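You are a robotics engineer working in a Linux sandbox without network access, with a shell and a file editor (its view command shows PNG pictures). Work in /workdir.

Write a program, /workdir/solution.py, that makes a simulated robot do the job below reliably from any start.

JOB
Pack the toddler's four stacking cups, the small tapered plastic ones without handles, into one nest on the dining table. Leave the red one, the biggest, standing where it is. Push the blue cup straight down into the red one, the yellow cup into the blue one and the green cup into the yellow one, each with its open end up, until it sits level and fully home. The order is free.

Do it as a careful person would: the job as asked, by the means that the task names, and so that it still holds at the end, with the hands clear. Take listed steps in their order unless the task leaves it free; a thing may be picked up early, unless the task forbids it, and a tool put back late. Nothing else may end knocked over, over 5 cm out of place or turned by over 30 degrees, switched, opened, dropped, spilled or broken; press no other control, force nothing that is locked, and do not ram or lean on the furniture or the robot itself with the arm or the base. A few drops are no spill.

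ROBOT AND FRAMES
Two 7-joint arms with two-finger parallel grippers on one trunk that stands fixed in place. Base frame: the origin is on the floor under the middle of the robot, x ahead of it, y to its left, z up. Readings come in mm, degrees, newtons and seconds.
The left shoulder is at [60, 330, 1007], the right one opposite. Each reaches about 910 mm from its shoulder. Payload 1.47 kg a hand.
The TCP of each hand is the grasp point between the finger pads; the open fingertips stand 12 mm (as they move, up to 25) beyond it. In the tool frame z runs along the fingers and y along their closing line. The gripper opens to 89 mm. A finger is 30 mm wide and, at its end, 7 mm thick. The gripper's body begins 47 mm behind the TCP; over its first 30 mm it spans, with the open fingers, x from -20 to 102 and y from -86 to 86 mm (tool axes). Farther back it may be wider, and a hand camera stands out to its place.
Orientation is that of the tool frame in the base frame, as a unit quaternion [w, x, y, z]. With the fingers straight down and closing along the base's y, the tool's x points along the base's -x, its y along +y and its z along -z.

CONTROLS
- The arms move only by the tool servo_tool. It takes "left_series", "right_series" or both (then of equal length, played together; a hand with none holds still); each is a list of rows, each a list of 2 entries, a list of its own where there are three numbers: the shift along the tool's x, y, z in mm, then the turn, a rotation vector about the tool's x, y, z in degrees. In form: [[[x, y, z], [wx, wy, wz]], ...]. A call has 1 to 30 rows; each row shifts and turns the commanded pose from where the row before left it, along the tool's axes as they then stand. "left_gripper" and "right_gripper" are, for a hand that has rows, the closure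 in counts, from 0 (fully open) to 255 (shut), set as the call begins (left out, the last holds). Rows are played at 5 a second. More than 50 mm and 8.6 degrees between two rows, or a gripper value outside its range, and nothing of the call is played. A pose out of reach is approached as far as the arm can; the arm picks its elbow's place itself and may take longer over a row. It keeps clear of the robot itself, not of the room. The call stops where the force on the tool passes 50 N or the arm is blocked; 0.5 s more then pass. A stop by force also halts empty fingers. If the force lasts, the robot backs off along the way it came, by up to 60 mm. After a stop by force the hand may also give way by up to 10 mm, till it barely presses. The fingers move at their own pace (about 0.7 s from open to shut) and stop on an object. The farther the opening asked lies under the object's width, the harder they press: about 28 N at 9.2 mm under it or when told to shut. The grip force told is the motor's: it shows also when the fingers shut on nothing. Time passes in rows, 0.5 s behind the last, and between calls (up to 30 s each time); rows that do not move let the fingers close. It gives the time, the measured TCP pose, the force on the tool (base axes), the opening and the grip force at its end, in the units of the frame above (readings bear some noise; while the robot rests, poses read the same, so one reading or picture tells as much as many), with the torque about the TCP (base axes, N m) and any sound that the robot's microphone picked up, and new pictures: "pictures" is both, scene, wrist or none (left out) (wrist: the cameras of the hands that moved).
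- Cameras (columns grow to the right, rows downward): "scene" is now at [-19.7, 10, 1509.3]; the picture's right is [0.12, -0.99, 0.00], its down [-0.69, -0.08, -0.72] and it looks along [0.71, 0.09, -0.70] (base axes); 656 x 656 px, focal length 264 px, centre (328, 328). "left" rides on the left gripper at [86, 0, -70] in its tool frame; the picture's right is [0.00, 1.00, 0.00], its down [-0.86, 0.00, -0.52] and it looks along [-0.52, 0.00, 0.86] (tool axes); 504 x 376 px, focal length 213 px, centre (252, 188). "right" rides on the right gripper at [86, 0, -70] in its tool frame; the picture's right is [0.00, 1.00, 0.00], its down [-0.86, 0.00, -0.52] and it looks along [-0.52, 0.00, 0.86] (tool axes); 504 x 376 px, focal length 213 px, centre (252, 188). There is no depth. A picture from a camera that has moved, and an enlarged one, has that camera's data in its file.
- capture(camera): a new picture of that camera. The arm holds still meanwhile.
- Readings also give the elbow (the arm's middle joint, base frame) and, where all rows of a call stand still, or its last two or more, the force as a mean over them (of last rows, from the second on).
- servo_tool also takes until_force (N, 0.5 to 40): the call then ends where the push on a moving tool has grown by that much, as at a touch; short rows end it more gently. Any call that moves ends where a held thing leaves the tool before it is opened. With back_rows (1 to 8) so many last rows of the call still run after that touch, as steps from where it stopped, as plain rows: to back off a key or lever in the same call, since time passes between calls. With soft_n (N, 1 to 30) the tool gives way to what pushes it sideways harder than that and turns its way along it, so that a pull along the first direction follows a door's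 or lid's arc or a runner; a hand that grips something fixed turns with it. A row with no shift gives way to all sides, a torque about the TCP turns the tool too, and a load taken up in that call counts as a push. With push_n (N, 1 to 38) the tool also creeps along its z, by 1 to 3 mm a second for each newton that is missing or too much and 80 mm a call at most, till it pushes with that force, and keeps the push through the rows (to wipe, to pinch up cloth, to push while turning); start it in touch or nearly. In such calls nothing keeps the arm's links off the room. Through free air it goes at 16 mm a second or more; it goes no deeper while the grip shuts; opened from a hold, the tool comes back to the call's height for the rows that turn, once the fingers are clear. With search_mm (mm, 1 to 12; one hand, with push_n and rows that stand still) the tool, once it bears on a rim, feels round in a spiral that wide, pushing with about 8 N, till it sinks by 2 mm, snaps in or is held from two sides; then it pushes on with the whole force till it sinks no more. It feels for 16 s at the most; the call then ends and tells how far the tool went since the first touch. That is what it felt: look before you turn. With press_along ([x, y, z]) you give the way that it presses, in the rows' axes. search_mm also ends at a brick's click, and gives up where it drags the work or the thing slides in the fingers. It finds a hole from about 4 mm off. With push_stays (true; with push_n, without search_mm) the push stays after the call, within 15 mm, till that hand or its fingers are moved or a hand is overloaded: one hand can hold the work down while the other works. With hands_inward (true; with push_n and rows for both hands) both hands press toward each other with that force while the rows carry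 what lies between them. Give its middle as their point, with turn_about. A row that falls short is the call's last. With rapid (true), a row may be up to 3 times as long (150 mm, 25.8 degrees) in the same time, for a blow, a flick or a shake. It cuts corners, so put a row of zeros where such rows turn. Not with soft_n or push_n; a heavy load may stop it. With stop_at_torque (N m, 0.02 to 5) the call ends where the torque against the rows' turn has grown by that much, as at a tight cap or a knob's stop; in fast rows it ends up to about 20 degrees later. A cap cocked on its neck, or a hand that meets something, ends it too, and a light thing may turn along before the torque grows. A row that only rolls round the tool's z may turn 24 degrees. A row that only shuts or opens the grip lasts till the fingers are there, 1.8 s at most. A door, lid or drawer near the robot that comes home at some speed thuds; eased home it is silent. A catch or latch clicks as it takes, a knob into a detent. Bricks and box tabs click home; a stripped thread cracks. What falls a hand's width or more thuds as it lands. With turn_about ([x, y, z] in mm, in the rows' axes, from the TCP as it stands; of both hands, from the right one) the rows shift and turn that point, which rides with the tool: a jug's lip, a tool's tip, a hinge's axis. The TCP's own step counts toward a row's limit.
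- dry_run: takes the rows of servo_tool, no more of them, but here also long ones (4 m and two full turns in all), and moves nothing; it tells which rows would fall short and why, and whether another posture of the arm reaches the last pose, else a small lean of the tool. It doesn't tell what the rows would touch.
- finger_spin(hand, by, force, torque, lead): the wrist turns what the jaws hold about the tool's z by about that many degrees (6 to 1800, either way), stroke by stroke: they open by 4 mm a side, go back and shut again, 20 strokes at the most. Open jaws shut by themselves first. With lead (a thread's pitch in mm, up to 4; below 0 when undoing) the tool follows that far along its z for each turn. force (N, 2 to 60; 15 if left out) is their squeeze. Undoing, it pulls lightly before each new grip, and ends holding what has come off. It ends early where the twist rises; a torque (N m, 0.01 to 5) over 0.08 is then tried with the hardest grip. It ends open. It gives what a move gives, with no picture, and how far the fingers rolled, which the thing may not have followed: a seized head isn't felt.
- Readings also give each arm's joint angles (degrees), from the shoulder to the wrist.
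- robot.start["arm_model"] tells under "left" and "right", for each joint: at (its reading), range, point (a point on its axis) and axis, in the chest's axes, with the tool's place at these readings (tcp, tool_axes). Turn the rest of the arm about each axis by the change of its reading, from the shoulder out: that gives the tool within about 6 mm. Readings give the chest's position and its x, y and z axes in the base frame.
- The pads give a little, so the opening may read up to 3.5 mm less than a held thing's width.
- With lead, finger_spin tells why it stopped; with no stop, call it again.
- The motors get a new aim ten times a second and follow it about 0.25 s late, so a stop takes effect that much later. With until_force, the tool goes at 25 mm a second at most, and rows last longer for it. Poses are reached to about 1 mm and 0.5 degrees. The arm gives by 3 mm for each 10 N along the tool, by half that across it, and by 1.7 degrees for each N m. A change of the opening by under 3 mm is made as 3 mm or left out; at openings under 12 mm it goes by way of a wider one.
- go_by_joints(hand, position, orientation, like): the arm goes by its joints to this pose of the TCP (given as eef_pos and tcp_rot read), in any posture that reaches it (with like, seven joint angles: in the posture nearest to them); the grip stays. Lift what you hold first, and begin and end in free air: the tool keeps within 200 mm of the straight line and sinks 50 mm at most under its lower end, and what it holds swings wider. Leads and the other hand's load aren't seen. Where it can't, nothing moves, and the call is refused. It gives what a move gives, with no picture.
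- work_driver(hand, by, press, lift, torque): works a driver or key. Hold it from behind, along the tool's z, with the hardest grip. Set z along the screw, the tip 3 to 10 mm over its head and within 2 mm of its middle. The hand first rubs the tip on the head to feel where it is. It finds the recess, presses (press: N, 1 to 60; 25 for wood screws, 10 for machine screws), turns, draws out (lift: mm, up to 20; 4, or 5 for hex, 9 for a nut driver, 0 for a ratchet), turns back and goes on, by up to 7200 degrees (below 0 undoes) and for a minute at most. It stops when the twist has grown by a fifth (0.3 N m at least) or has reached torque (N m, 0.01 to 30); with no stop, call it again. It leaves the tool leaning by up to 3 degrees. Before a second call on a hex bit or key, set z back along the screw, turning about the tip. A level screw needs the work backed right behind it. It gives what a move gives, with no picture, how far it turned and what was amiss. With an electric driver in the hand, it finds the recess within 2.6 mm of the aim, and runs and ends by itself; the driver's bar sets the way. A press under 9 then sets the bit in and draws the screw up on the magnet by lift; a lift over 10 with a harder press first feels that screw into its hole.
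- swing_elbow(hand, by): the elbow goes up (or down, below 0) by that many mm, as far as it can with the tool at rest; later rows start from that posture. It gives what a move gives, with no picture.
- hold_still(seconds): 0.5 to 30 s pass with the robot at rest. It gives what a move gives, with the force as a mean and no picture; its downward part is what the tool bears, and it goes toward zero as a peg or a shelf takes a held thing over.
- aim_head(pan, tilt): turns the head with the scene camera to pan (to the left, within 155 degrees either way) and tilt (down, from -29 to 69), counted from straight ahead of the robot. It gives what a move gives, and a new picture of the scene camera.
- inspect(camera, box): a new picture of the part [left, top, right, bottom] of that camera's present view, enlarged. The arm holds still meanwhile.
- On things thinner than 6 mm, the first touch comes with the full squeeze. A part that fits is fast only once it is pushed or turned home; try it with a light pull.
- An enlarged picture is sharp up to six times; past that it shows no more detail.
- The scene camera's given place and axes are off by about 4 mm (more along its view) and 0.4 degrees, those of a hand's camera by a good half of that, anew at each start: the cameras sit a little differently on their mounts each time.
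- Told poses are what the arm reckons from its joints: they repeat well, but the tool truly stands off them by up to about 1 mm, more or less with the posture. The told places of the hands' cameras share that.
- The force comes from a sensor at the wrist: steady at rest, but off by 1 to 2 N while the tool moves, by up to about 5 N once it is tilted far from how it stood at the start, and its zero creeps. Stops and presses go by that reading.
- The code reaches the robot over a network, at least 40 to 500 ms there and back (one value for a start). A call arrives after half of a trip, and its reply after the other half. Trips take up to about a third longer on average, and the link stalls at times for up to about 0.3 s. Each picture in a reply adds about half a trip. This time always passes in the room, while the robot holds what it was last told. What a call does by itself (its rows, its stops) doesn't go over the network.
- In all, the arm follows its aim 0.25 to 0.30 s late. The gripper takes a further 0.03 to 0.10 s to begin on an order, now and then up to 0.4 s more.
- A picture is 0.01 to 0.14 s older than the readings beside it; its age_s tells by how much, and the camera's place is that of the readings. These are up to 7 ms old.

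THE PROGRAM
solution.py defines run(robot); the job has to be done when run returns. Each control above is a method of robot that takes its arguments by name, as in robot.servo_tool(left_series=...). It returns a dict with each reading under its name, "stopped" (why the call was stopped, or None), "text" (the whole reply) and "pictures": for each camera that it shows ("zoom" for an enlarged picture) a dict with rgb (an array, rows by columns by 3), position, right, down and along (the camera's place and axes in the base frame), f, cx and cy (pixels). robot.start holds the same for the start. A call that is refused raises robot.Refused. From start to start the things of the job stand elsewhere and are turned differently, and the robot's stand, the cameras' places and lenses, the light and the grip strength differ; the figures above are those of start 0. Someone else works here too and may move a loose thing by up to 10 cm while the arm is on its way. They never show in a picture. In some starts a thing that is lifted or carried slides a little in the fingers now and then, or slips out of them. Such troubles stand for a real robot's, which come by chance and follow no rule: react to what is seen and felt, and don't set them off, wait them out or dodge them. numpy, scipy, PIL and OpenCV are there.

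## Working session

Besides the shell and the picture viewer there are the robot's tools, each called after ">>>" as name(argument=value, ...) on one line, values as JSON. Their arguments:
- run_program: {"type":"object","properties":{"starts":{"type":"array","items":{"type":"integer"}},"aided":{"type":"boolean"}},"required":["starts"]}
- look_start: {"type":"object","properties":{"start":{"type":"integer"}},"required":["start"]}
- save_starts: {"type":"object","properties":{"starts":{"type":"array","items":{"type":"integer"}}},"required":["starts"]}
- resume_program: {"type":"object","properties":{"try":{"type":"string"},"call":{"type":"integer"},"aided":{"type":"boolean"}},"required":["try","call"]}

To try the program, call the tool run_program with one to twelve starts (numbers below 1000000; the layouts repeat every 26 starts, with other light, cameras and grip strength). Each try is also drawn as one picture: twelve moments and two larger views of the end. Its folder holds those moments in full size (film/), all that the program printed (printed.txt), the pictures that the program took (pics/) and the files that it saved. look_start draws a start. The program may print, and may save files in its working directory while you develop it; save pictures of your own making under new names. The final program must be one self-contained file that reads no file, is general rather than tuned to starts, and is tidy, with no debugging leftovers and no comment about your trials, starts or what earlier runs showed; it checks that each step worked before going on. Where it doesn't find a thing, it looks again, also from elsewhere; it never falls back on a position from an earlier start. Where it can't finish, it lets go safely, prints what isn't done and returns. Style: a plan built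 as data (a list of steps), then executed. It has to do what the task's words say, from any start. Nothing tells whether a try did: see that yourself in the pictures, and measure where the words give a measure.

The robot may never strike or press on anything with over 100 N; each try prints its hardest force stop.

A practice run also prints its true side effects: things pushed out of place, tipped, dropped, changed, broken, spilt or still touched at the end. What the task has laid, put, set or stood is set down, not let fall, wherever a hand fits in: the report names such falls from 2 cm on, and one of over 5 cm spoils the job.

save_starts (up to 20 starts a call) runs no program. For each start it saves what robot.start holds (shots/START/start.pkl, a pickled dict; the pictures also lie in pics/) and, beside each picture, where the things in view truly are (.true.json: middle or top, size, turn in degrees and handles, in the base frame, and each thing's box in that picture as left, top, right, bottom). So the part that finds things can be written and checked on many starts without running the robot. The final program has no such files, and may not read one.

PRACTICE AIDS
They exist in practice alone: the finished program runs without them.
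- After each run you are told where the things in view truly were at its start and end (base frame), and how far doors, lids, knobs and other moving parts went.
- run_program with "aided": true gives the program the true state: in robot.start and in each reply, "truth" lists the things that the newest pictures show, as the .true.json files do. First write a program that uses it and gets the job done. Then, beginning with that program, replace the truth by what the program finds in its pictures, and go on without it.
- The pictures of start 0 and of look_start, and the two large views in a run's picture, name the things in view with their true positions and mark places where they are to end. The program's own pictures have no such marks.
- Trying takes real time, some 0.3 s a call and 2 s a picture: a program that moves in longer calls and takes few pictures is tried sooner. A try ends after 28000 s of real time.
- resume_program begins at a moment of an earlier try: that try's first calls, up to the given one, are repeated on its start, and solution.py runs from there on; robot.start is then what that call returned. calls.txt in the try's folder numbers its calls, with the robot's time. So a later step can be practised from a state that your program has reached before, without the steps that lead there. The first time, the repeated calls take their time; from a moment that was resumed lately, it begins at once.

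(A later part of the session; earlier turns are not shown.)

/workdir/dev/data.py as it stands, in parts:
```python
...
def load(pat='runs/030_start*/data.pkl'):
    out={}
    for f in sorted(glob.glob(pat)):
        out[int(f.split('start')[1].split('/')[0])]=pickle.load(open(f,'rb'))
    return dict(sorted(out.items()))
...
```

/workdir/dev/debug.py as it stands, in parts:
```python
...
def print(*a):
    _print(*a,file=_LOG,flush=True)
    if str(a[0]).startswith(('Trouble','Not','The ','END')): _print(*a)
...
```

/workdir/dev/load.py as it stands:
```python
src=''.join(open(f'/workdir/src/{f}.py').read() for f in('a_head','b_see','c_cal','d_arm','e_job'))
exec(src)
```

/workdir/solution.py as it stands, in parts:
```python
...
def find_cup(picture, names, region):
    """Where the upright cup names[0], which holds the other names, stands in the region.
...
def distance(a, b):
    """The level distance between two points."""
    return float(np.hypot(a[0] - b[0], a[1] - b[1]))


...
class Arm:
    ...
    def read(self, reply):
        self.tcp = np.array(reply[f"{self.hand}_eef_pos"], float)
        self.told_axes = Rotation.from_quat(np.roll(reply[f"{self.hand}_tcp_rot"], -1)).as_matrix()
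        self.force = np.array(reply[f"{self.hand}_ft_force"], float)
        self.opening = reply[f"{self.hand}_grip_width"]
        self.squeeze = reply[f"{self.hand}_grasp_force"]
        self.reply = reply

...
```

>>> run_program(starts=[25,182,183,184,185,186,187,188,189,190,191,192])

```text
start 25: the program ran to its end; ended at 259 s after 147 calls; force stops 0; side effects: none; picture: runs/080_start25/film.png
truly, at the start (base frame, mm): stacking cup middle [846.0, -45.0, 775.0], turned -94.0 degrees; stacking cup middle [601.0, 20.0, 778.0], turned -125.0 degrees; stacking cup middle [868.0, 147.0, 772.0], turned 94.0 degrees; stacking cup middle [595.0, 151.0, 769.0], turned -98.0 degrees
truly, at the end (base frame, mm): stacking cup middle [603.0, 20.0, 783.0], turned -75.0 degrees; stacking cup middle [603.0, 20.0, 778.0], turned -110.0 degrees; stacking cup middle [603.0, 20.0, 786.0], turned 95.0 degrees; stacking cup middle [603.0, 20.0, 788.0], turned -95.0 degrees
truly, parts that move: lunch box lid turns from 0 (shut) to 130 (open) degrees: -0 at the start, -0 to -0 on the way, -0 at the end
The four cups are nested and pressed home.

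start 182: the program ran to its end; ended at 240 s after 135 calls; force stops 0; side effects: none; picture: runs/080_start182/film.png
truly, at the start (base frame, mm): stacking cup middle [603.0, -15.0, 775.0], turned -28.0 degrees; stacking cup middle [784.0, -85.0, 778.0], turned -2.0 degrees; stacking cup middle [886.0, 173.0, 772.0], turned 150.0 degrees; stacking cup middle [734.0, 30.0, 769.0], turned -2.0 degrees
truly, at the end (base frame, mm): stacking cup middle [784.0, -85.0, 783.0], turned -39.0 degrees; stacking cup middle [784.0, -85.0, 778.0], turned -4.0 degrees; stacking cup middle [784.0, -85.0, 786.0], turned 131.0 degrees; stacking cup middle [784.0, -85.0, 788.0], turned -14.0 degrees
truly, parts that move: lunch box lid turns from 0 (shut) to 130 (open) degrees: -0 at the start, -0 to -0 on the way, -0 at the end
The four cups are nested and pressed home.

start 183: the program ran to its end; ended at 329 s after 183 calls; force stops 0; side effects: none; picture: runs/080_start183/film.png
truly, at the start (base frame, mm): stacking cup middle [703.0, -46.0, 775.0], turned 7.0 degrees; stacking cup middle [783.0, 71.0, 778.0], turned -10.0 degrees; stacking cup middle [635.0, 255.0, 772.0], turned -102.0 degrees; stacking cup middle [601.0, -36.0, 769.0], turned 112.0 degrees
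truly, at the end (base frame, mm): stacking cup middle [783.0, 71.0, 783.0], turned 26.0 degrees; stacking cup middle [783.0, 71.0, 778.0], turned -9.0 degrees; stacking cup middle [783.0, 71.0, 786.0], turned -99.0 degrees; stacking cup middle [783.0, 71.0, 787.0], turned 136.0 degrees
truly, parts that move: lunch box lid turns from 0 (shut) to 130 (open) degrees: -0 at the start, -0 to -0 on the way, -0 at the end
Trouble: the left arm didn't arrive: stopped in row 3 (left hand): the held thing left the tool; the commanded pose is now the measured one.
The four cups are nested and pressed home.

start 184: the program ran to its end; ended at 337 s after 178 calls; force stops 0; side effects: none; picture: runs/080_start184/film.png
truly, at the start (base frame, mm): stacking cup middle [652.0, -106.0, 775.0], turned 171.0 degrees; stacking cup middle [820.0, -30.0, 778.0], turned -87.0 degrees; stacking cup middle [874.0, 214.0, 772.0], turned 144.0 degrees; stacking cup middle [620.0, 100.0, 769.0], turned 158.0 degrees
truly, at the end (base frame, mm): stacking cup middle [819.0, -31.0, 783.0], turned -168.0 degrees; stacking cup middle [819.0, -31.0, 778.0], turned -88.0 degrees; stacking cup middle [819.0, -31.0, 786.0], turned 137.0 degrees; stacking cup middle [819.0, -31.0, 787.0], turned 172.0 degrees
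truly, parts that move: lunch box lid turns from 0 (shut) to 130 (open) degrees: -0 at the start, -0 to -0 on the way, -0 at the end
Trouble: the right arm didn't arrive: stopped in row 6 (right hand): the held thing left the tool; the commanded pose is now the measured one.
The four cups are nested and pressed home.

start 185: the program ran to its end; ended at 221 s after 128 calls; force stops 0; side effects: none; picture: runs/080_start185/film.png
truly, at the start (base frame, mm): stacking cup middle [894.0, 67.0, 775.0], turned 37.0 degrees; stacking cup middle [613.0, 217.0, 778.0], turned -14.0 degrees; stacking cup middle [924.0, 193.0, 772.0], turned -75.0 degrees; stacking cup middle [755.0, 167.0, 769.0], turned 157.0 degrees
truly, at the end (base frame, mm): stacking cup middle [614.0, 216.0, 783.0], turned 42.0 degrees; stacking cup middle [614.0, 216.0, 778.0], turned -13.0 degrees; stacking cup middle [614.0, 216.0, 786.0], turned -83.0 degrees; stacking cup middle [614.0, 216.0, 788.0], turned 152.0 degrees
truly, parts that move: lunch box lid turns from 0 (shut) to 130 (open) degrees: -0 at the start, -0 to -0 on the way, -0 at the end
The four cups are nested and pressed home.

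start 186: the program ran to its end; ended at 314 s after 160 calls; force stops 0; side effects: none; picture: runs/080_start186/film.png
truly, at the start (base frame, mm): stacking cup middle [597.0, 41.0, 775.0], turned 14.0 degrees; stacking cup middle [841.0, -2.0, 778.0], turned -111.0 degrees; stacking cup middle [648.0, 195.0, 772.0], turned 76.0 degrees; stacking cup middle [543.0, 187.0, 769.0], turned -78.0 degrees
truly, at the end (base frame, mm): stacking cup middle [840.0, -1.0, 783.0], turned 13.0 degrees; stacking cup middle [840.0, -1.0, 778.0], turned -112.0 degrees; stacking cup middle [840.0, -1.0, 786.0], turned 68.0 degrees; stacking cup middle [840.0, -1.0, 787.0], turned -77.0 degrees
truly, parts that move: lunch box lid turns from 0 (shut) to 130 (open) degrees: -0 at the start, -0 to -0 on the way, -0 at the end
The four cups are nested and pressed home.

start 187: the program ran to its end; ended at 370 s after 201 calls; force stops 0; side effects: none; picture: runs/080_start187/film.png
truly, at the start (base frame, mm): stacking cup middle [640.0, -27.0, 775.0], turned -142.0 degrees; stacking cup middle [805.0, 95.0, 778.0], turned 140.0 degrees; stacking cup middle [590.0, 356.0, 772.0], turned -114.0 degrees; stacking cup middle [652.0, 202.0, 769.0], turned 103.0 degrees
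truly, at the end (base frame, mm): stacking cup middle [805.0, 94.0, 783.0], turned -136.0 degrees; stacking cup middle [805.0, 94.0, 778.0], turned 143.0 degrees; stacking cup middle [805.0, 94.0, 786.0], turned -126.0 degrees; stacking cup middle [805.0, 94.0, 787.0], turned 88.0 degrees
truly, parts that move: lunch box lid turns from 0 (shut) to 130 (open) degrees: -0 at the start, -0 to -0 on the way, -0 at the end
Trouble: the yellow cup has shifted.
Trouble: the yellow cup isn't well in the fingers.
Trouble: the blue cup isn't well in the fingers.
The four cups are nested and pressed home.

start 188: the program ran to its end; ended at 367 s after 193 calls; force stops 0; side effects: none; picture: runs/080_start188/film.png
truly, at the start (base frame, mm): stacking cup middle [586.0, -60.0, 775.0], turned 18.0 degrees; stacking cup middle [812.0, 10.0, 778.0], turned -79.0 degrees; stacking cup middle [730.0, 144.0, 772.0], turned 111.0 degrees; stacking cup middle [744.0, -121.0, 769.0], turned -137.0 degrees
truly, at the end (base frame, mm): stacking cup middle [811.0, 8.0, 783.0], turned 0.0 degrees; stacking cup middle [811.0, 8.0, 778.0], turned -80.0 degrees; stacking cup middle [811.0, 8.0, 786.0], turned 80.0 degrees; stacking cup middle [811.0, 8.0, 787.0], turned -155.0 degrees
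truly, parts that move: lunch box lid turns from 0 (shut) to 130 (open) degrees: -0 at the start, -0 to -0 on the way, -0 at the end
Trouble: the blue cup isn't well in the fingers.
Trouble: the blue cup has shifted.
The four cups are nested and pressed home.

start 189: the program ran to its end; ended at 332 s after 166 calls; force stops 0; side effects: none; picture: runs/080_start189/film.png
truly, at the start (base frame, mm): stacking cup middle [829.0, 70.0, 775.0], turned -118.0 degrees; stacking cup middle [839.0, -54.0, 778.0], turned -93.0 degrees; stacking cup middle [665.0, 114.0, 772.0], turned -30.0 degrees; stacking cup middle [530.0, 46.0, 769.0], turned -80.0 degrees
truly, at the end (base frame, mm): stacking cup middle [841.0, -53.0, 783.0], turned -129.0 degrees; stacking cup middle [841.0, -53.0, 778.0], turned -94.0 degrees; stacking cup middle [841.0, -53.0, 786.0], turned -29.0 degrees; stacking cup middle [841.0, -53.0, 787.0], turned -85.0 degrees
truly, parts that move: lunch box lid turns from 0 (shut) to 130 (open) degrees: -0 at the start, -0 to -0 on the way, -0 at the end
Trouble: the blue cup has shifted.
The four cups are nested and pressed home.

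start 190: the program ran to its end; ended at 693 s after 329 calls; force stops 0; side effects: none; picture: runs/080_start190/film.png
truly, at the start (base frame, mm): stacking cup middle [756.0, -91.0, 775.0], turned -28.0 degrees; stacking cup middle [738.0, 174.0, 778.0], turned 164.0 degrees; stacking cup middle [883.0, 225.0, 772.0], turned -132.0 degrees; stacking cup middle [584.0, -131.0, 769.0], turned -78.0 degrees
truly, at the end (base frame, mm): stacking cup middle [737.0, 175.0, 783.0], turned 19.0 degrees; stacking cup middle [737.0, 175.0, 778.0], turned 164.0 degrees; stacking cup middle [737.0, 175.0, 786.0], turned -125.0 degrees; stacking cup middle [737.0, 175.0, 787.0], turned -46.0 degrees
truly, parts that move: lunch box lid turns from 0 (shut) to 130 (open) degrees: -0 at the start, -0 to -0 on the way, -0 at the end
Trouble: the left arm didn't arrive: stopped in row 4 (left hand): the held thing left the tool; the commanded pose is now the measured one.
Trouble: no upright blue cup is in sight.
Trouble: the fingers can't get at the fallen yellow cup.
Trouble: no upright blue cup is in sight.
The four cups are nested and pressed home.

start 191: the program ran to its end; ended at 214 s after 119 calls; force stops 0; side effects: none; picture: runs/080_start191/film.png
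truly, at the start (base frame, mm): stacking cup middle [762.0, -39.0, 775.0], turned -19.0 degrees; stacking cup middle [616.0, 155.0, 778.0], turned -82.0 degrees; stacking cup middle [762.0, 226.0, 772.0], turned -127.0 degrees; stacking cup middle [552.0, -22.0, 769.0], turned -94.0 degrees
truly, at the end (base frame, mm): stacking cup middle [617.0, 156.0, 783.0], turned -2.0 degrees; stacking cup middle [617.0, 156.0, 778.0], turned -82.0 degrees; stacking cup middle [617.0, 156.0, 786.0], turned -127.0 degrees; stacking cup middle [617.0, 156.0, 788.0], turned -92.0 degrees
truly, parts that move: lunch box lid turns from 0 (shut) to 130 (open) degrees: -0 at the start, -0 to -0 on the way, -0 at the end
The four cups are nested and pressed home.

start 192: the program ran to its end; ended at 286 s after 145 calls; force stops 0; side effects: none; picture: runs/080_start192/film.png
truly, at the start (base frame, mm): stacking cup middle [859.0, -69.0, 775.0], turned 89.0 degrees; stacking cup middle [601.0, 9.0, 778.0], turned 41.0 degrees; stacking cup middle [880.0, 218.0, 772.0], turned 128.0 degrees; stacking cup middle [770.0, 201.0, 769.0], turned 8.0 degrees
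truly, at the end (base frame, mm): stacking cup middle [604.0, 9.0, 783.0], turned 98.0 degrees; stacking cup middle [604.0, 9.0, 778.0], turned 43.0 degrees; stacking cup middle [604.0, 9.0, 786.0], turned 108.0 degrees; stacking cup middle [604.0, 9.0, 788.0], turned 8.0 degrees
truly, parts that move: lunch box lid turns from 0 (shut) to 130 (open) degrees: -0 at the start, -0 to -0 on the way, -0 at the end
The four cups are nested and pressed home.
```

View /workdir/runs/080_start190/film.png

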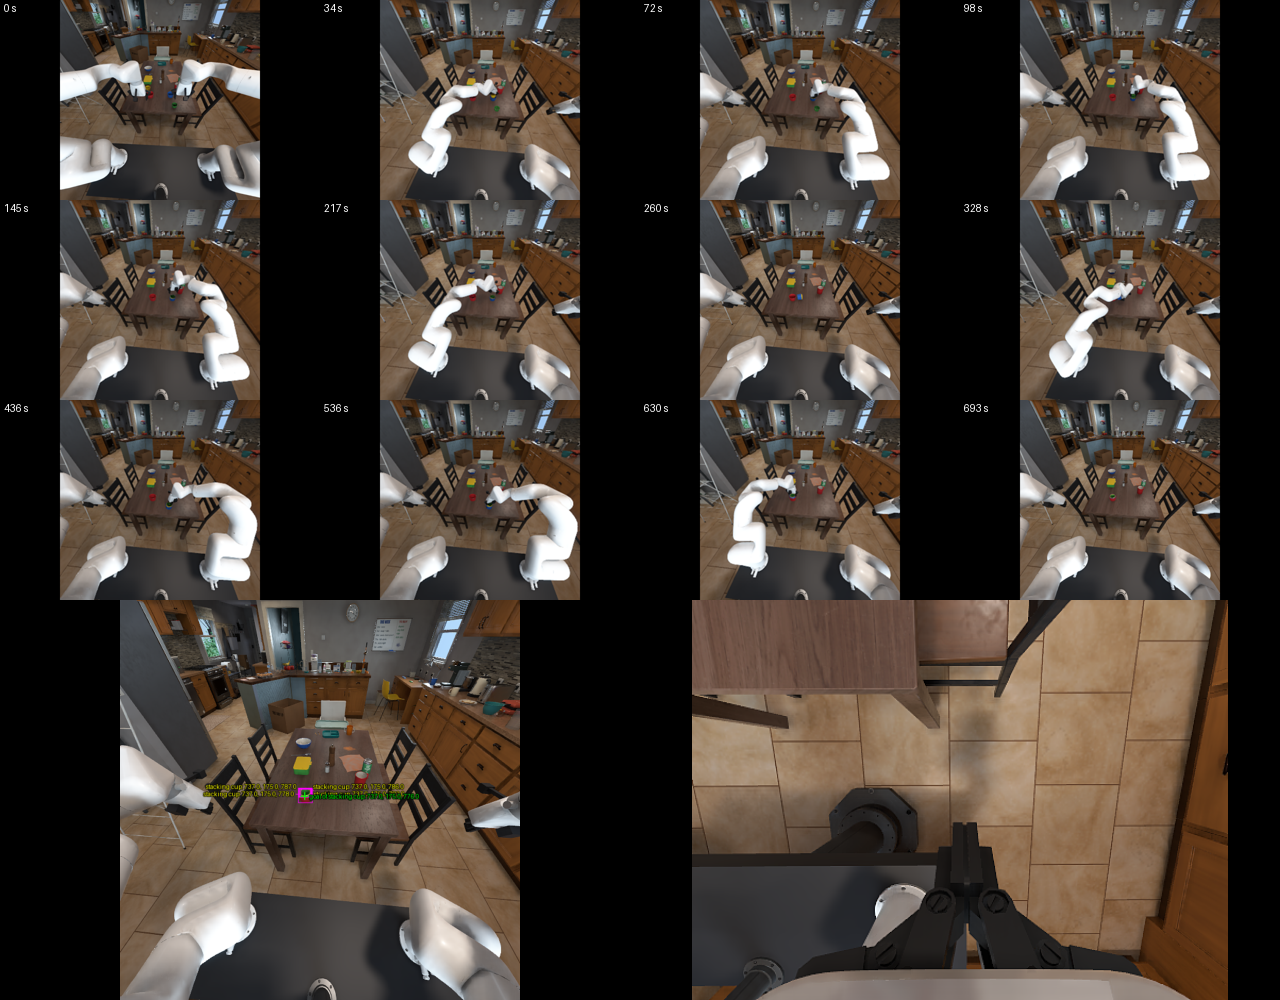

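View /workdir/runs/080_start25/film.png

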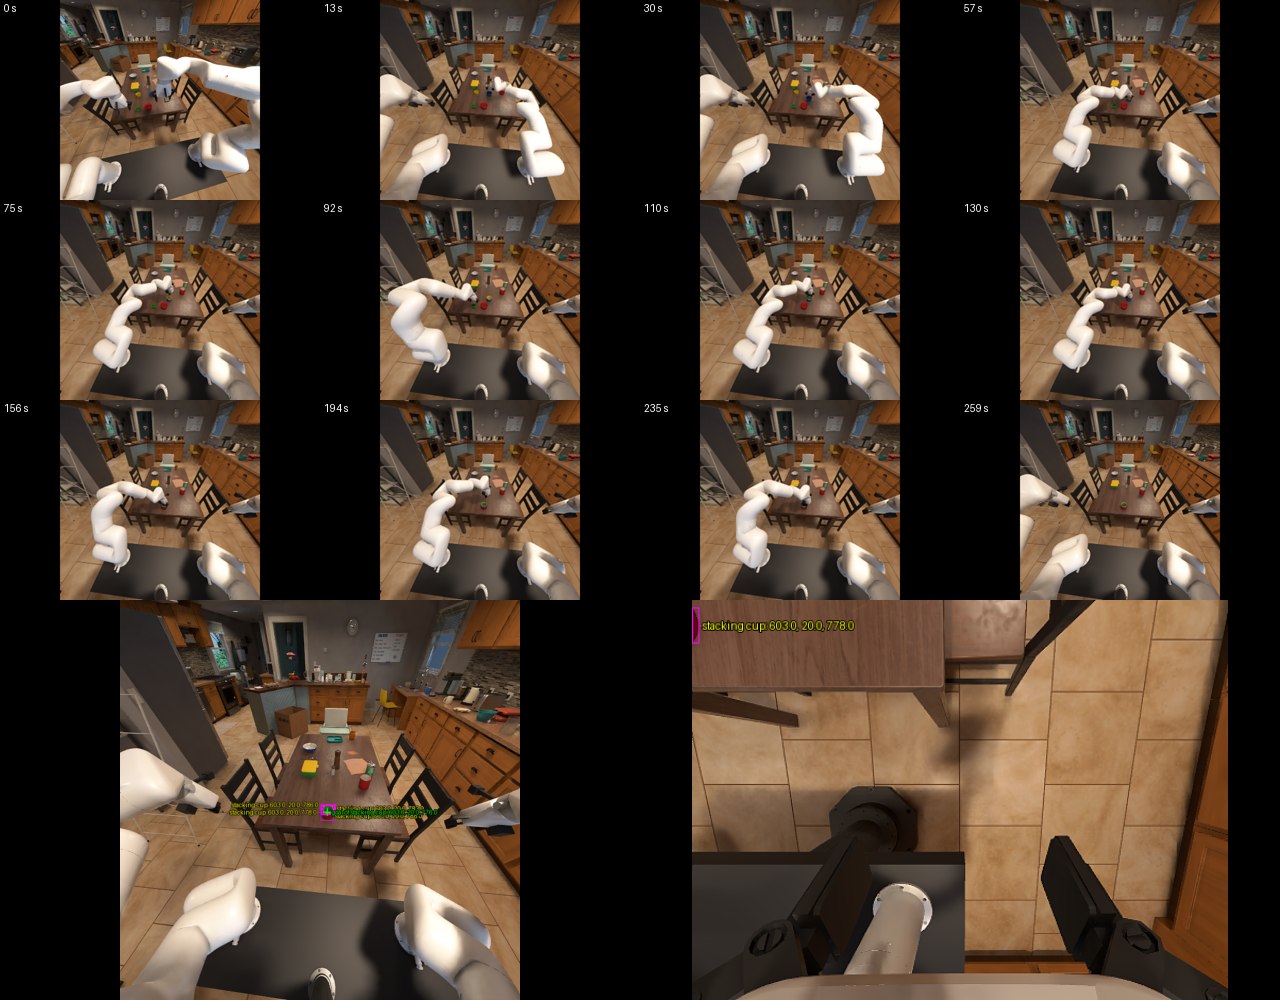

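```bash
cd /workdir && ls runs/080_start187 runs/080_start187/film && ls runs/080_start187/pics | tail -5
```

```text
runs/080_start187:
calls.txt
film
film.png
pics
printed.txt
solution.py

runs/080_start187/film:
00_0s.png
01_20s.png
02_41s.png
03_57s.png
04_85s.png
05_119s.png
06_147s.png
07_186s.png
08_221s.png
09_261s.png
10_324s.png
11_370s.png
211_left.png
236_scene.json
236_scene.png
237_zoom.json
237_zoom.png
```

>>> run_program(starts=[193,194,195,196,197,198,199,200,201,202,203,204])

```text
start 193: the program ran to its end; ended at 576 s after 282 calls; force stops 0; side effects: none; picture: runs/081_start193/film.png
truly, at the start (base frame, mm): stacking cup middle [598.0, 137.0, 775.0], turned 10.0 degrees; stacking cup middle [855.0, 6.0, 778.0], turned 135.0 degrees; stacking cup middle [725.0, 132.0, 772.0], turned -49.0 degrees; stacking cup middle [829.0, 150.0, 769.0], turned 72.0 degrees
truly, at the end (base frame, mm): stacking cup middle [836.0, -14.0, 783.0], turned 15.0 degrees; stacking cup middle [836.0, -14.0, 778.0], turned 140.0 degrees; stacking cup middle [836.0, -14.0, 786.0], turned -40.0 degrees; stacking cup middle [836.0, -14.0, 787.0], turned 60.0 degrees
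truly, parts that move: lunch box lid turns from 0 (shut) to 130 (open) degrees: -0 at the start, -0 to -0 on the way, -0 at the end
Trouble: the left arm didn't arrive: stopped in row 1 (left hand): the held thing left the tool; the commanded pose is now the measured one.
Trouble: the push didn't reach its force.
The four cups are nested and pressed home.

start 194: the program ran to its end; ended at 247 s after 137 calls; force stops 0; side effects: none; picture: runs/081_start194/film.png
truly, at the start (base frame, mm): stacking cup middle [723.0, -49.0, 775.0], turned -90.0 degrees; stacking cup middle [837.0, 60.0, 778.0], turned -106.0 degrees; stacking cup middle [660.0, 254.0, 772.0], turned 140.0 degrees; stacking cup middle [805.0, 264.0, 769.0], turned -21.0 degrees
truly, at the end (base frame, mm): stacking cup middle [837.0, 59.0, 783.0], turned -71.0 degrees; stacking cup middle [837.0, 59.0, 778.0], turned -107.0 degrees; stacking cup middle [837.0, 59.0, 786.0], turned 144.0 degrees; stacking cup middle [837.0, 59.0, 787.0], turned -26.0 degrees
truly, parts that move: lunch box lid turns from 0 (shut) to 130 (open) degrees: -0 at the start, -0 to -0 on the way, -0 at the end
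Trouble: the left arm didn't arrive: stopped in row 13 (left hand): the held thing left the tool; the commanded pose is now the measured one.
Trouble: the yellow cup has shifted.
The four cups are nested and pressed home.

start 195: the program ran to its end; ended at 200 s after 114 calls; force stops 0; side effects: none; picture: runs/081_start195/film.png
truly, at the start (base frame, mm): stacking cup middle [572.0, -28.0, 775.0], turned -133.0 degrees; stacking cup middle [752.0, 143.0, 778.0], turned -72.0 degrees; stacking cup middle [848.0, 253.0, 772.0], turned 88.0 degrees; stacking cup middle [619.0, 212.0, 769.0], turned 137.0 degrees
truly, at the end (base frame, mm): stacking cup middle [754.0, 142.0, 783.0], turned -106.0 degrees; stacking cup middle [754.0, 142.0, 778.0], turned -71.0 degrees; stacking cup middle [754.0, 142.0, 786.0], turned 84.0 degrees; stacking cup middle [754.0, 142.0, 788.0], turned 139.0 degrees
truly, parts that move: lunch box lid turns from 0 (shut) to 130 (open) degrees: -0 at the start, -0 to -0 on the way, -0 at the end
The four cups are nested and pressed home.

start 196: the program ran to its end; ended at 232 s after 129 calls; force stops 0; side effects: none; picture: runs/081_start196/film.png
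truly, at the start (base frame, mm): stacking cup middle [711.0, -71.0, 775.0], turned 146.0 degrees; stacking cup middle [752.0, 73.0, 778.0], turned 119.0 degrees; stacking cup middle [917.0, 143.0, 772.0], turned 152.0 degrees; stacking cup middle [581.0, 133.0, 769.0], turned -38.0 degrees
truly, at the end (base frame, mm): stacking cup middle [752.0, 74.0, 783.0], turned 154.0 degrees; stacking cup middle [752.0, 74.0, 778.0], turned 119.0 degrees; stacking cup middle [752.0, 74.0, 786.0], turned 144.0 degrees; stacking cup middle [752.0, 74.0, 788.0], turned -46.0 degrees
truly, parts that move: lunch box lid turns from 0 (shut) to 130 (open) degrees: -0 at the start, -0 to -0 on the way, -0 at the end
The four cups are nested and pressed home.

start 197: the program ran to its end; ended at 249 s after 143 calls; force stops 0; side effects: none; picture: runs/081_start197/film.png
truly, at the start (base frame, mm): stacking cup middle [571.0, -101.0, 775.0], turned 92.0 degrees; stacking cup middle [830.0, 14.0, 778.0], turned 18.0 degrees; stacking cup middle [633.0, 206.0, 772.0], turned -116.0 degrees; stacking cup middle [567.0, 58.0, 769.0], turned 57.0 degrees
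truly, at the end (base frame, mm): stacking cup middle [829.0, 14.0, 783.0], turned 118.0 degrees; stacking cup middle [829.0, 14.0, 778.0], turned 18.0 degrees; stacking cup middle [829.0, 14.0, 786.0], turned -117.0 degrees; stacking cup middle [829.0, 14.0, 787.0], turned 73.0 degrees
truly, parts that move: lunch box lid turns from 0 (shut) to 130 (open) degrees: -0 at the start, -0 to -0 on the way, -0 at the end
Trouble: the yellow cup has shifted.
The four cups are nested and pressed home.

start 198: the program ran to its end; ended at 264 s after 134 calls; force stops 0; side effects: none; picture: runs/081_start198/film.png
truly, at the start (base frame, mm): stacking cup middle [575.0, -79.0, 775.0], turned -166.0 degrees; stacking cup middle [899.0, 131.0, 778.0], turned -13.0 degrees; stacking cup middle [557.0, 201.0, 772.0], turned -64.0 degrees; stacking cup middle [572.0, 89.0, 769.0], turned -141.0 degrees
truly, at the end (base frame, mm): stacking cup middle [900.0, 130.0, 783.0], turned -136.0 degrees; stacking cup middle [900.0, 130.0, 778.0], turned -11.0 degrees; stacking cup middle [900.0, 130.0, 786.0], turned -56.0 degrees; stacking cup middle [900.0, 130.0, 787.0], turned -111.0 degrees
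truly, parts that move: lunch box lid turns from 0 (shut) to 130 (open) degrees: -0 at the start, -0 to -0 on the way, -0 at the end
The four cups are nested and pressed home.

start 199: the program ran to its end; ended at 257 s after 154 calls; force stops 0; side effects: none; picture: runs/081_start199/film.png
truly, at the start (base frame, mm): stacking cup middle [626.0, 115.0, 775.0], turned 164.0 degrees; stacking cup middle [853.0, 167.0, 778.0], turned 52.0 degrees; stacking cup middle [659.0, 243.0, 772.0], turned 134.0 degrees; stacking cup middle [619.0, 4.0, 769.0], turned -112.0 degrees
truly, at the end (base frame, mm): stacking cup middle [853.0, 167.0, 783.0], turned 177.0 degrees; stacking cup middle [853.0, 167.0, 778.0], turned 52.0 degrees; stacking cup middle [853.0, 167.0, 786.0], turned 142.0 degrees; stacking cup middle [853.0, 167.0, 787.0], turned -73.0 degrees
truly, parts that move: lunch box lid turns from 0 (shut) to 130 (open) degrees: -0 at the start, -0 to -0 on the way, -0 at the end
Trouble: the left arm didn't arrive: stopped in row 1 (left hand): the held thing left the tool; the commanded pose is now the measured one.
The four cups are nested and pressed home.

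start 200: the program ran to its end; ended at 536 s after 272 calls; force stops 0; side effects: none; picture: runs/081_start200/film.png
truly, at the start (base frame, mm): stacking cup middle [676.0, -124.0, 775.0], turned 29.0 degrees; stacking cup middle [853.0, -20.0, 778.0], turned 152.0 degrees; stacking cup middle [576.0, 105.0, 772.0], turned 99.0 degrees; stacking cup middle [692.0, 49.0, 769.0], turned -26.0 degrees
truly, at the end (base frame, mm): stacking cup middle [859.0, -19.0, 783.0], turned 31.0 degrees; stacking cup middle [859.0, -19.0, 778.0], turned 156.0 degrees; stacking cup middle [859.0, -19.0, 786.0], turned 86.0 degrees; stacking cup middle [859.0, -19.0, 787.0], turned -39.0 degrees
truly, parts that move: lunch box lid turns from 0 (shut) to 130 (open) degrees: -0 at the start, -0 to -0 on the way, -0 at the end
Trouble: the green cup has shifted.
Trouble: the right arm didn't arrive: stopped in row 1 (right hand): the held thing left the tool; the commanded pose is now the measured one.
The four cups are nested and pressed home.

start 201: the program ran to its end; ended at 205 s after 117 calls; force stops 0; side effects: none; picture: runs/081_start201/film.png
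truly, at the start (base frame, mm): stacking cup middle [677.0, -33.0, 775.0], turned 174.0 degrees; stacking cup middle [904.0, 75.0, 778.0], turned 149.0 degrees; stacking cup middle [556.0, 83.0, 772.0], turned 3.0 degrees; stacking cup middle [598.0, 197.0, 769.0], turned -174.0 degrees
truly, at the end (base frame, mm): stacking cup middle [898.0, 70.0, 783.0], turned 178.0 degrees; stacking cup middle [898.0, 70.0, 778.0], turned 143.0 degrees; stacking cup middle [898.0, 70.0, 786.0], turned 8.0 degrees; stacking cup middle [898.0, 70.0, 787.0], turned 178.0 degrees
truly, parts that move: lunch box lid turns from 0 (shut) to 130 (open) degrees: -0 at the start, -0 to -0 on the way, -0 at the end
The four cups are nested and pressed home.

start 202: the program ran to its end; ended at 495 s after 214 calls; force stops 0; side effects: none; picture: runs/081_start202/film.png
truly, at the start (base frame, mm): stacking cup middle [698.0, -19.0, 775.0], turned 81.0 degrees; stacking cup middle [875.0, 43.0, 778.0], turned 110.0 degrees; stacking cup middle [675.0, 137.0, 772.0], turned 46.0 degrees; stacking cup middle [545.0, 103.0, 769.0], turned 87.0 degrees
truly, at the end (base frame, mm): stacking cup middle [874.0, 41.0, 783.0], turned 100.0 degrees; stacking cup middle [874.0, 41.0, 778.0], turned 110.0 degrees; stacking cup middle [874.0, 41.0, 786.0], turned 65.0 degrees; stacking cup middle [874.0, 41.0, 787.0], turned 100.0 degrees
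truly, parts that move: lunch box lid turns from 0 (shut) to 130 (open) degrees: -0 at the start, -0 to -0 on the way, -0 at the end
Trouble: the blue cup won't go home.
The four cups are nested and pressed home.

start 203: the program ran to its end; ended at 212 s after 114 calls; force stops 0; side effects: none; picture: runs/081_start203/film.png
truly, at the start (base frame, mm): stacking cup middle [691.0, 91.0, 775.0], turned -99.0 degrees; stacking cup middle [656.0, -41.0, 778.0], turned -12.0 degrees; stacking cup middle [753.0, 227.0, 772.0], turned -173.0 degrees; stacking cup middle [586.0, 183.0, 769.0], turned 128.0 degrees
truly, at the end (base frame, mm): stacking cup middle [658.0, -41.0, 783.0], turned -113.0 degrees; stacking cup middle [658.0, -41.0, 778.0], turned -13.0 degrees; stacking cup middle [658.0, -41.0, 786.0], turned 167.0 degrees; stacking cup middle [658.0, -41.0, 787.0], turned 111.0 degrees
truly, parts that move: lunch box lid turns from 0 (shut) to 130 (open) degrees: -0 at the start, -0 to -0 on the way, -0 at the end
The four cups are nested and pressed home.

start 204: the program ran to its end; ended at 311 s after 147 calls; force stops 0; side effects: none; picture: runs/081_start204/film.png
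truly, at the start (base frame, mm): stacking cup middle [826.0, -30.0, 775.0], turned 25.0 degrees; stacking cup middle [894.0, 131.0, 778.0], turned 151.0 degrees; stacking cup middle [648.0, 230.0, 772.0], turned -110.0 degrees; stacking cup middle [584.0, 1.0, 769.0], turned -42.0 degrees
truly, at the end (base frame, mm): stacking cup middle [894.0, 130.0, 783.0], turned 8.0 degrees; stacking cup middle [894.0, 130.0, 778.0], turned 153.0 degrees; stacking cup middle [894.0, 130.0, 786.0], turned -117.0 degrees; stacking cup middle [894.0, 130.0, 788.0], turned -37.0 degrees
truly, parts that move: lunch box lid turns from 0 (shut) to 130 (open) degrees: -0 at the start, -0 to -0 on the way, -0 at the end
Trouble: the blue cup has shifted.
The four cups are nested and pressed home.
```

```bash
cd /workdir && md5sum solution.py && cat > /tmp/t6.py <<'EOF'
exec(open('dev/load.py').read())
import glob,json,sys
from PIL import Image
for run,red in (('081_start193',(855,6)),('081_start200',(853,-20)),('081_start201',(904,75))):
    print(run); last=None
    for f in sorted(glob.glob(f'runs/{run}/pics/*.png')):
        if 'scene' in f or 'zoom' in f: continue
        j=json.load(open(f[:-4]+'.json'))
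        pic={k:np.array(v) if isinstance(v,list) else v for k,v in j.items()}
        pic['rgb']=np.array(Image.open(f).convert('RGB'))
        if distance(pic['position'],red)>200: continue
        best=(None,0)
        for names in (['red'],['red','blue','yellow','green']):
            p,q=find_cup(pic,names,(np.array(red)-60.,np.array(red)+60.))
            if q>best[1]: best=(p,q)
        if best[1]>0.5: print('  ',f.split('/')[-1],best[0].round(),round(best[1],2),end=';')
    print()
EOF
python3 /tmp/t6.py; cat runs/081_start193/printed.txt | cut -c1-150; ls runs/081_start193/film
```

```text
7693113a2decb7ecdfc1c7c541df1747  solution.py
081_start193
   044_left.png [855.   4.] 0.98;   082_left.png [855.   5.] 1.0;   118_left.png [854.   6.] 0.98;   149_left.png [853.   5.] 0.98;   168_left.png [853.   5.] 0.96;   223_left.png [852.   2.] 0.96;   230_left.png [852.   2.] 0.96;   243_left.png [838. -11.] 0.98;   244_left.png [837. -11.] 0.98;   280_left.png [836. -14.] 0.96;   287_left.png [836. -14.] 0.98;
081_start200
   057_right.png [850. -18.] 0.96;   061_left.png [852. -20.] 0.79;   093_right.png [847. -24.] 1.0;   100_right.png [849. -23.] 0.92;   127_right.png [859. -25.] 1.0;   128_right.png [859. -25.] 0.96;   138_right.png [859. -25.] 0.98;   151_right.png [860. -25.] 0.9;   157_right.png [861. -25.] 0.94;   170_right.png [860. -25.] 0.98;   175_right.png [860. -25.] 0.94;   188_right.png [860. -26.] 1.0;   213_right.png [860. -26.] 1.0;   231_right.png [861. -26.] 1.0;   267_right.png [861. -23.] 1.0;   268_right.png [861. -23.] 1.0;   275_right.png [860. -23.] 1.0;
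081_start201
   081_left.png [902.  75.] 1.0;   082_left.png [902.  75.] 1.0;   115_left.png [896.  71.] 0.96;   116_left.png [896.  72.] 0.98;
Trouble: the left arm didn't arrive: stopped in row 1 (left hand): the held thing left the tool; the commanded pose is now the measured one.
Trouble: the push didn't reach its force.
The four cups are nested and pressed home.
00_0s.png
01_20s.png
02_58s.png
03_86s.png
04_126s.png
05_158s.png
06_217s.png
07_253s.png
08_356s.png
09_439s.png
10_574s.png
11_576s.png
```

```bash
cd /workdir && md5sum solution.py old/solution_080.py && wc -l solution.py && ls runs | tail -30 && cat runs/081_start193/printed.txt && wc -l runs/081_start193/calls.txt
```

```text
7693113a2decb7ecdfc1c7c541df1747  solution.py
7693113a2decb7ecdfc1c7c541df1747  old/solution_080.py
1175 solution.py
079_start162
079_start163
079_start164
079_start165
079_start166
079_start167
080_start182
080_start183
080_start184
080_start185
080_start186
080_start187
080_start188
080_start189
080_start190
080_start191
080_start192
080_start25
081_start193
081_start194
081_start195
081_start196
081_start197
081_start198
081_start199
081_start200
081_start201
081_start202
081_start203
081_start204
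Trouble: the left arm didn't arrive: stopped in row 1 (left hand): the held thing left the tool; the commanded pose is now the measured one.
Trouble: the push didn't reach its force.
The four cups are nested and pressed home.
282 runs/081_start193/calls.txt
```

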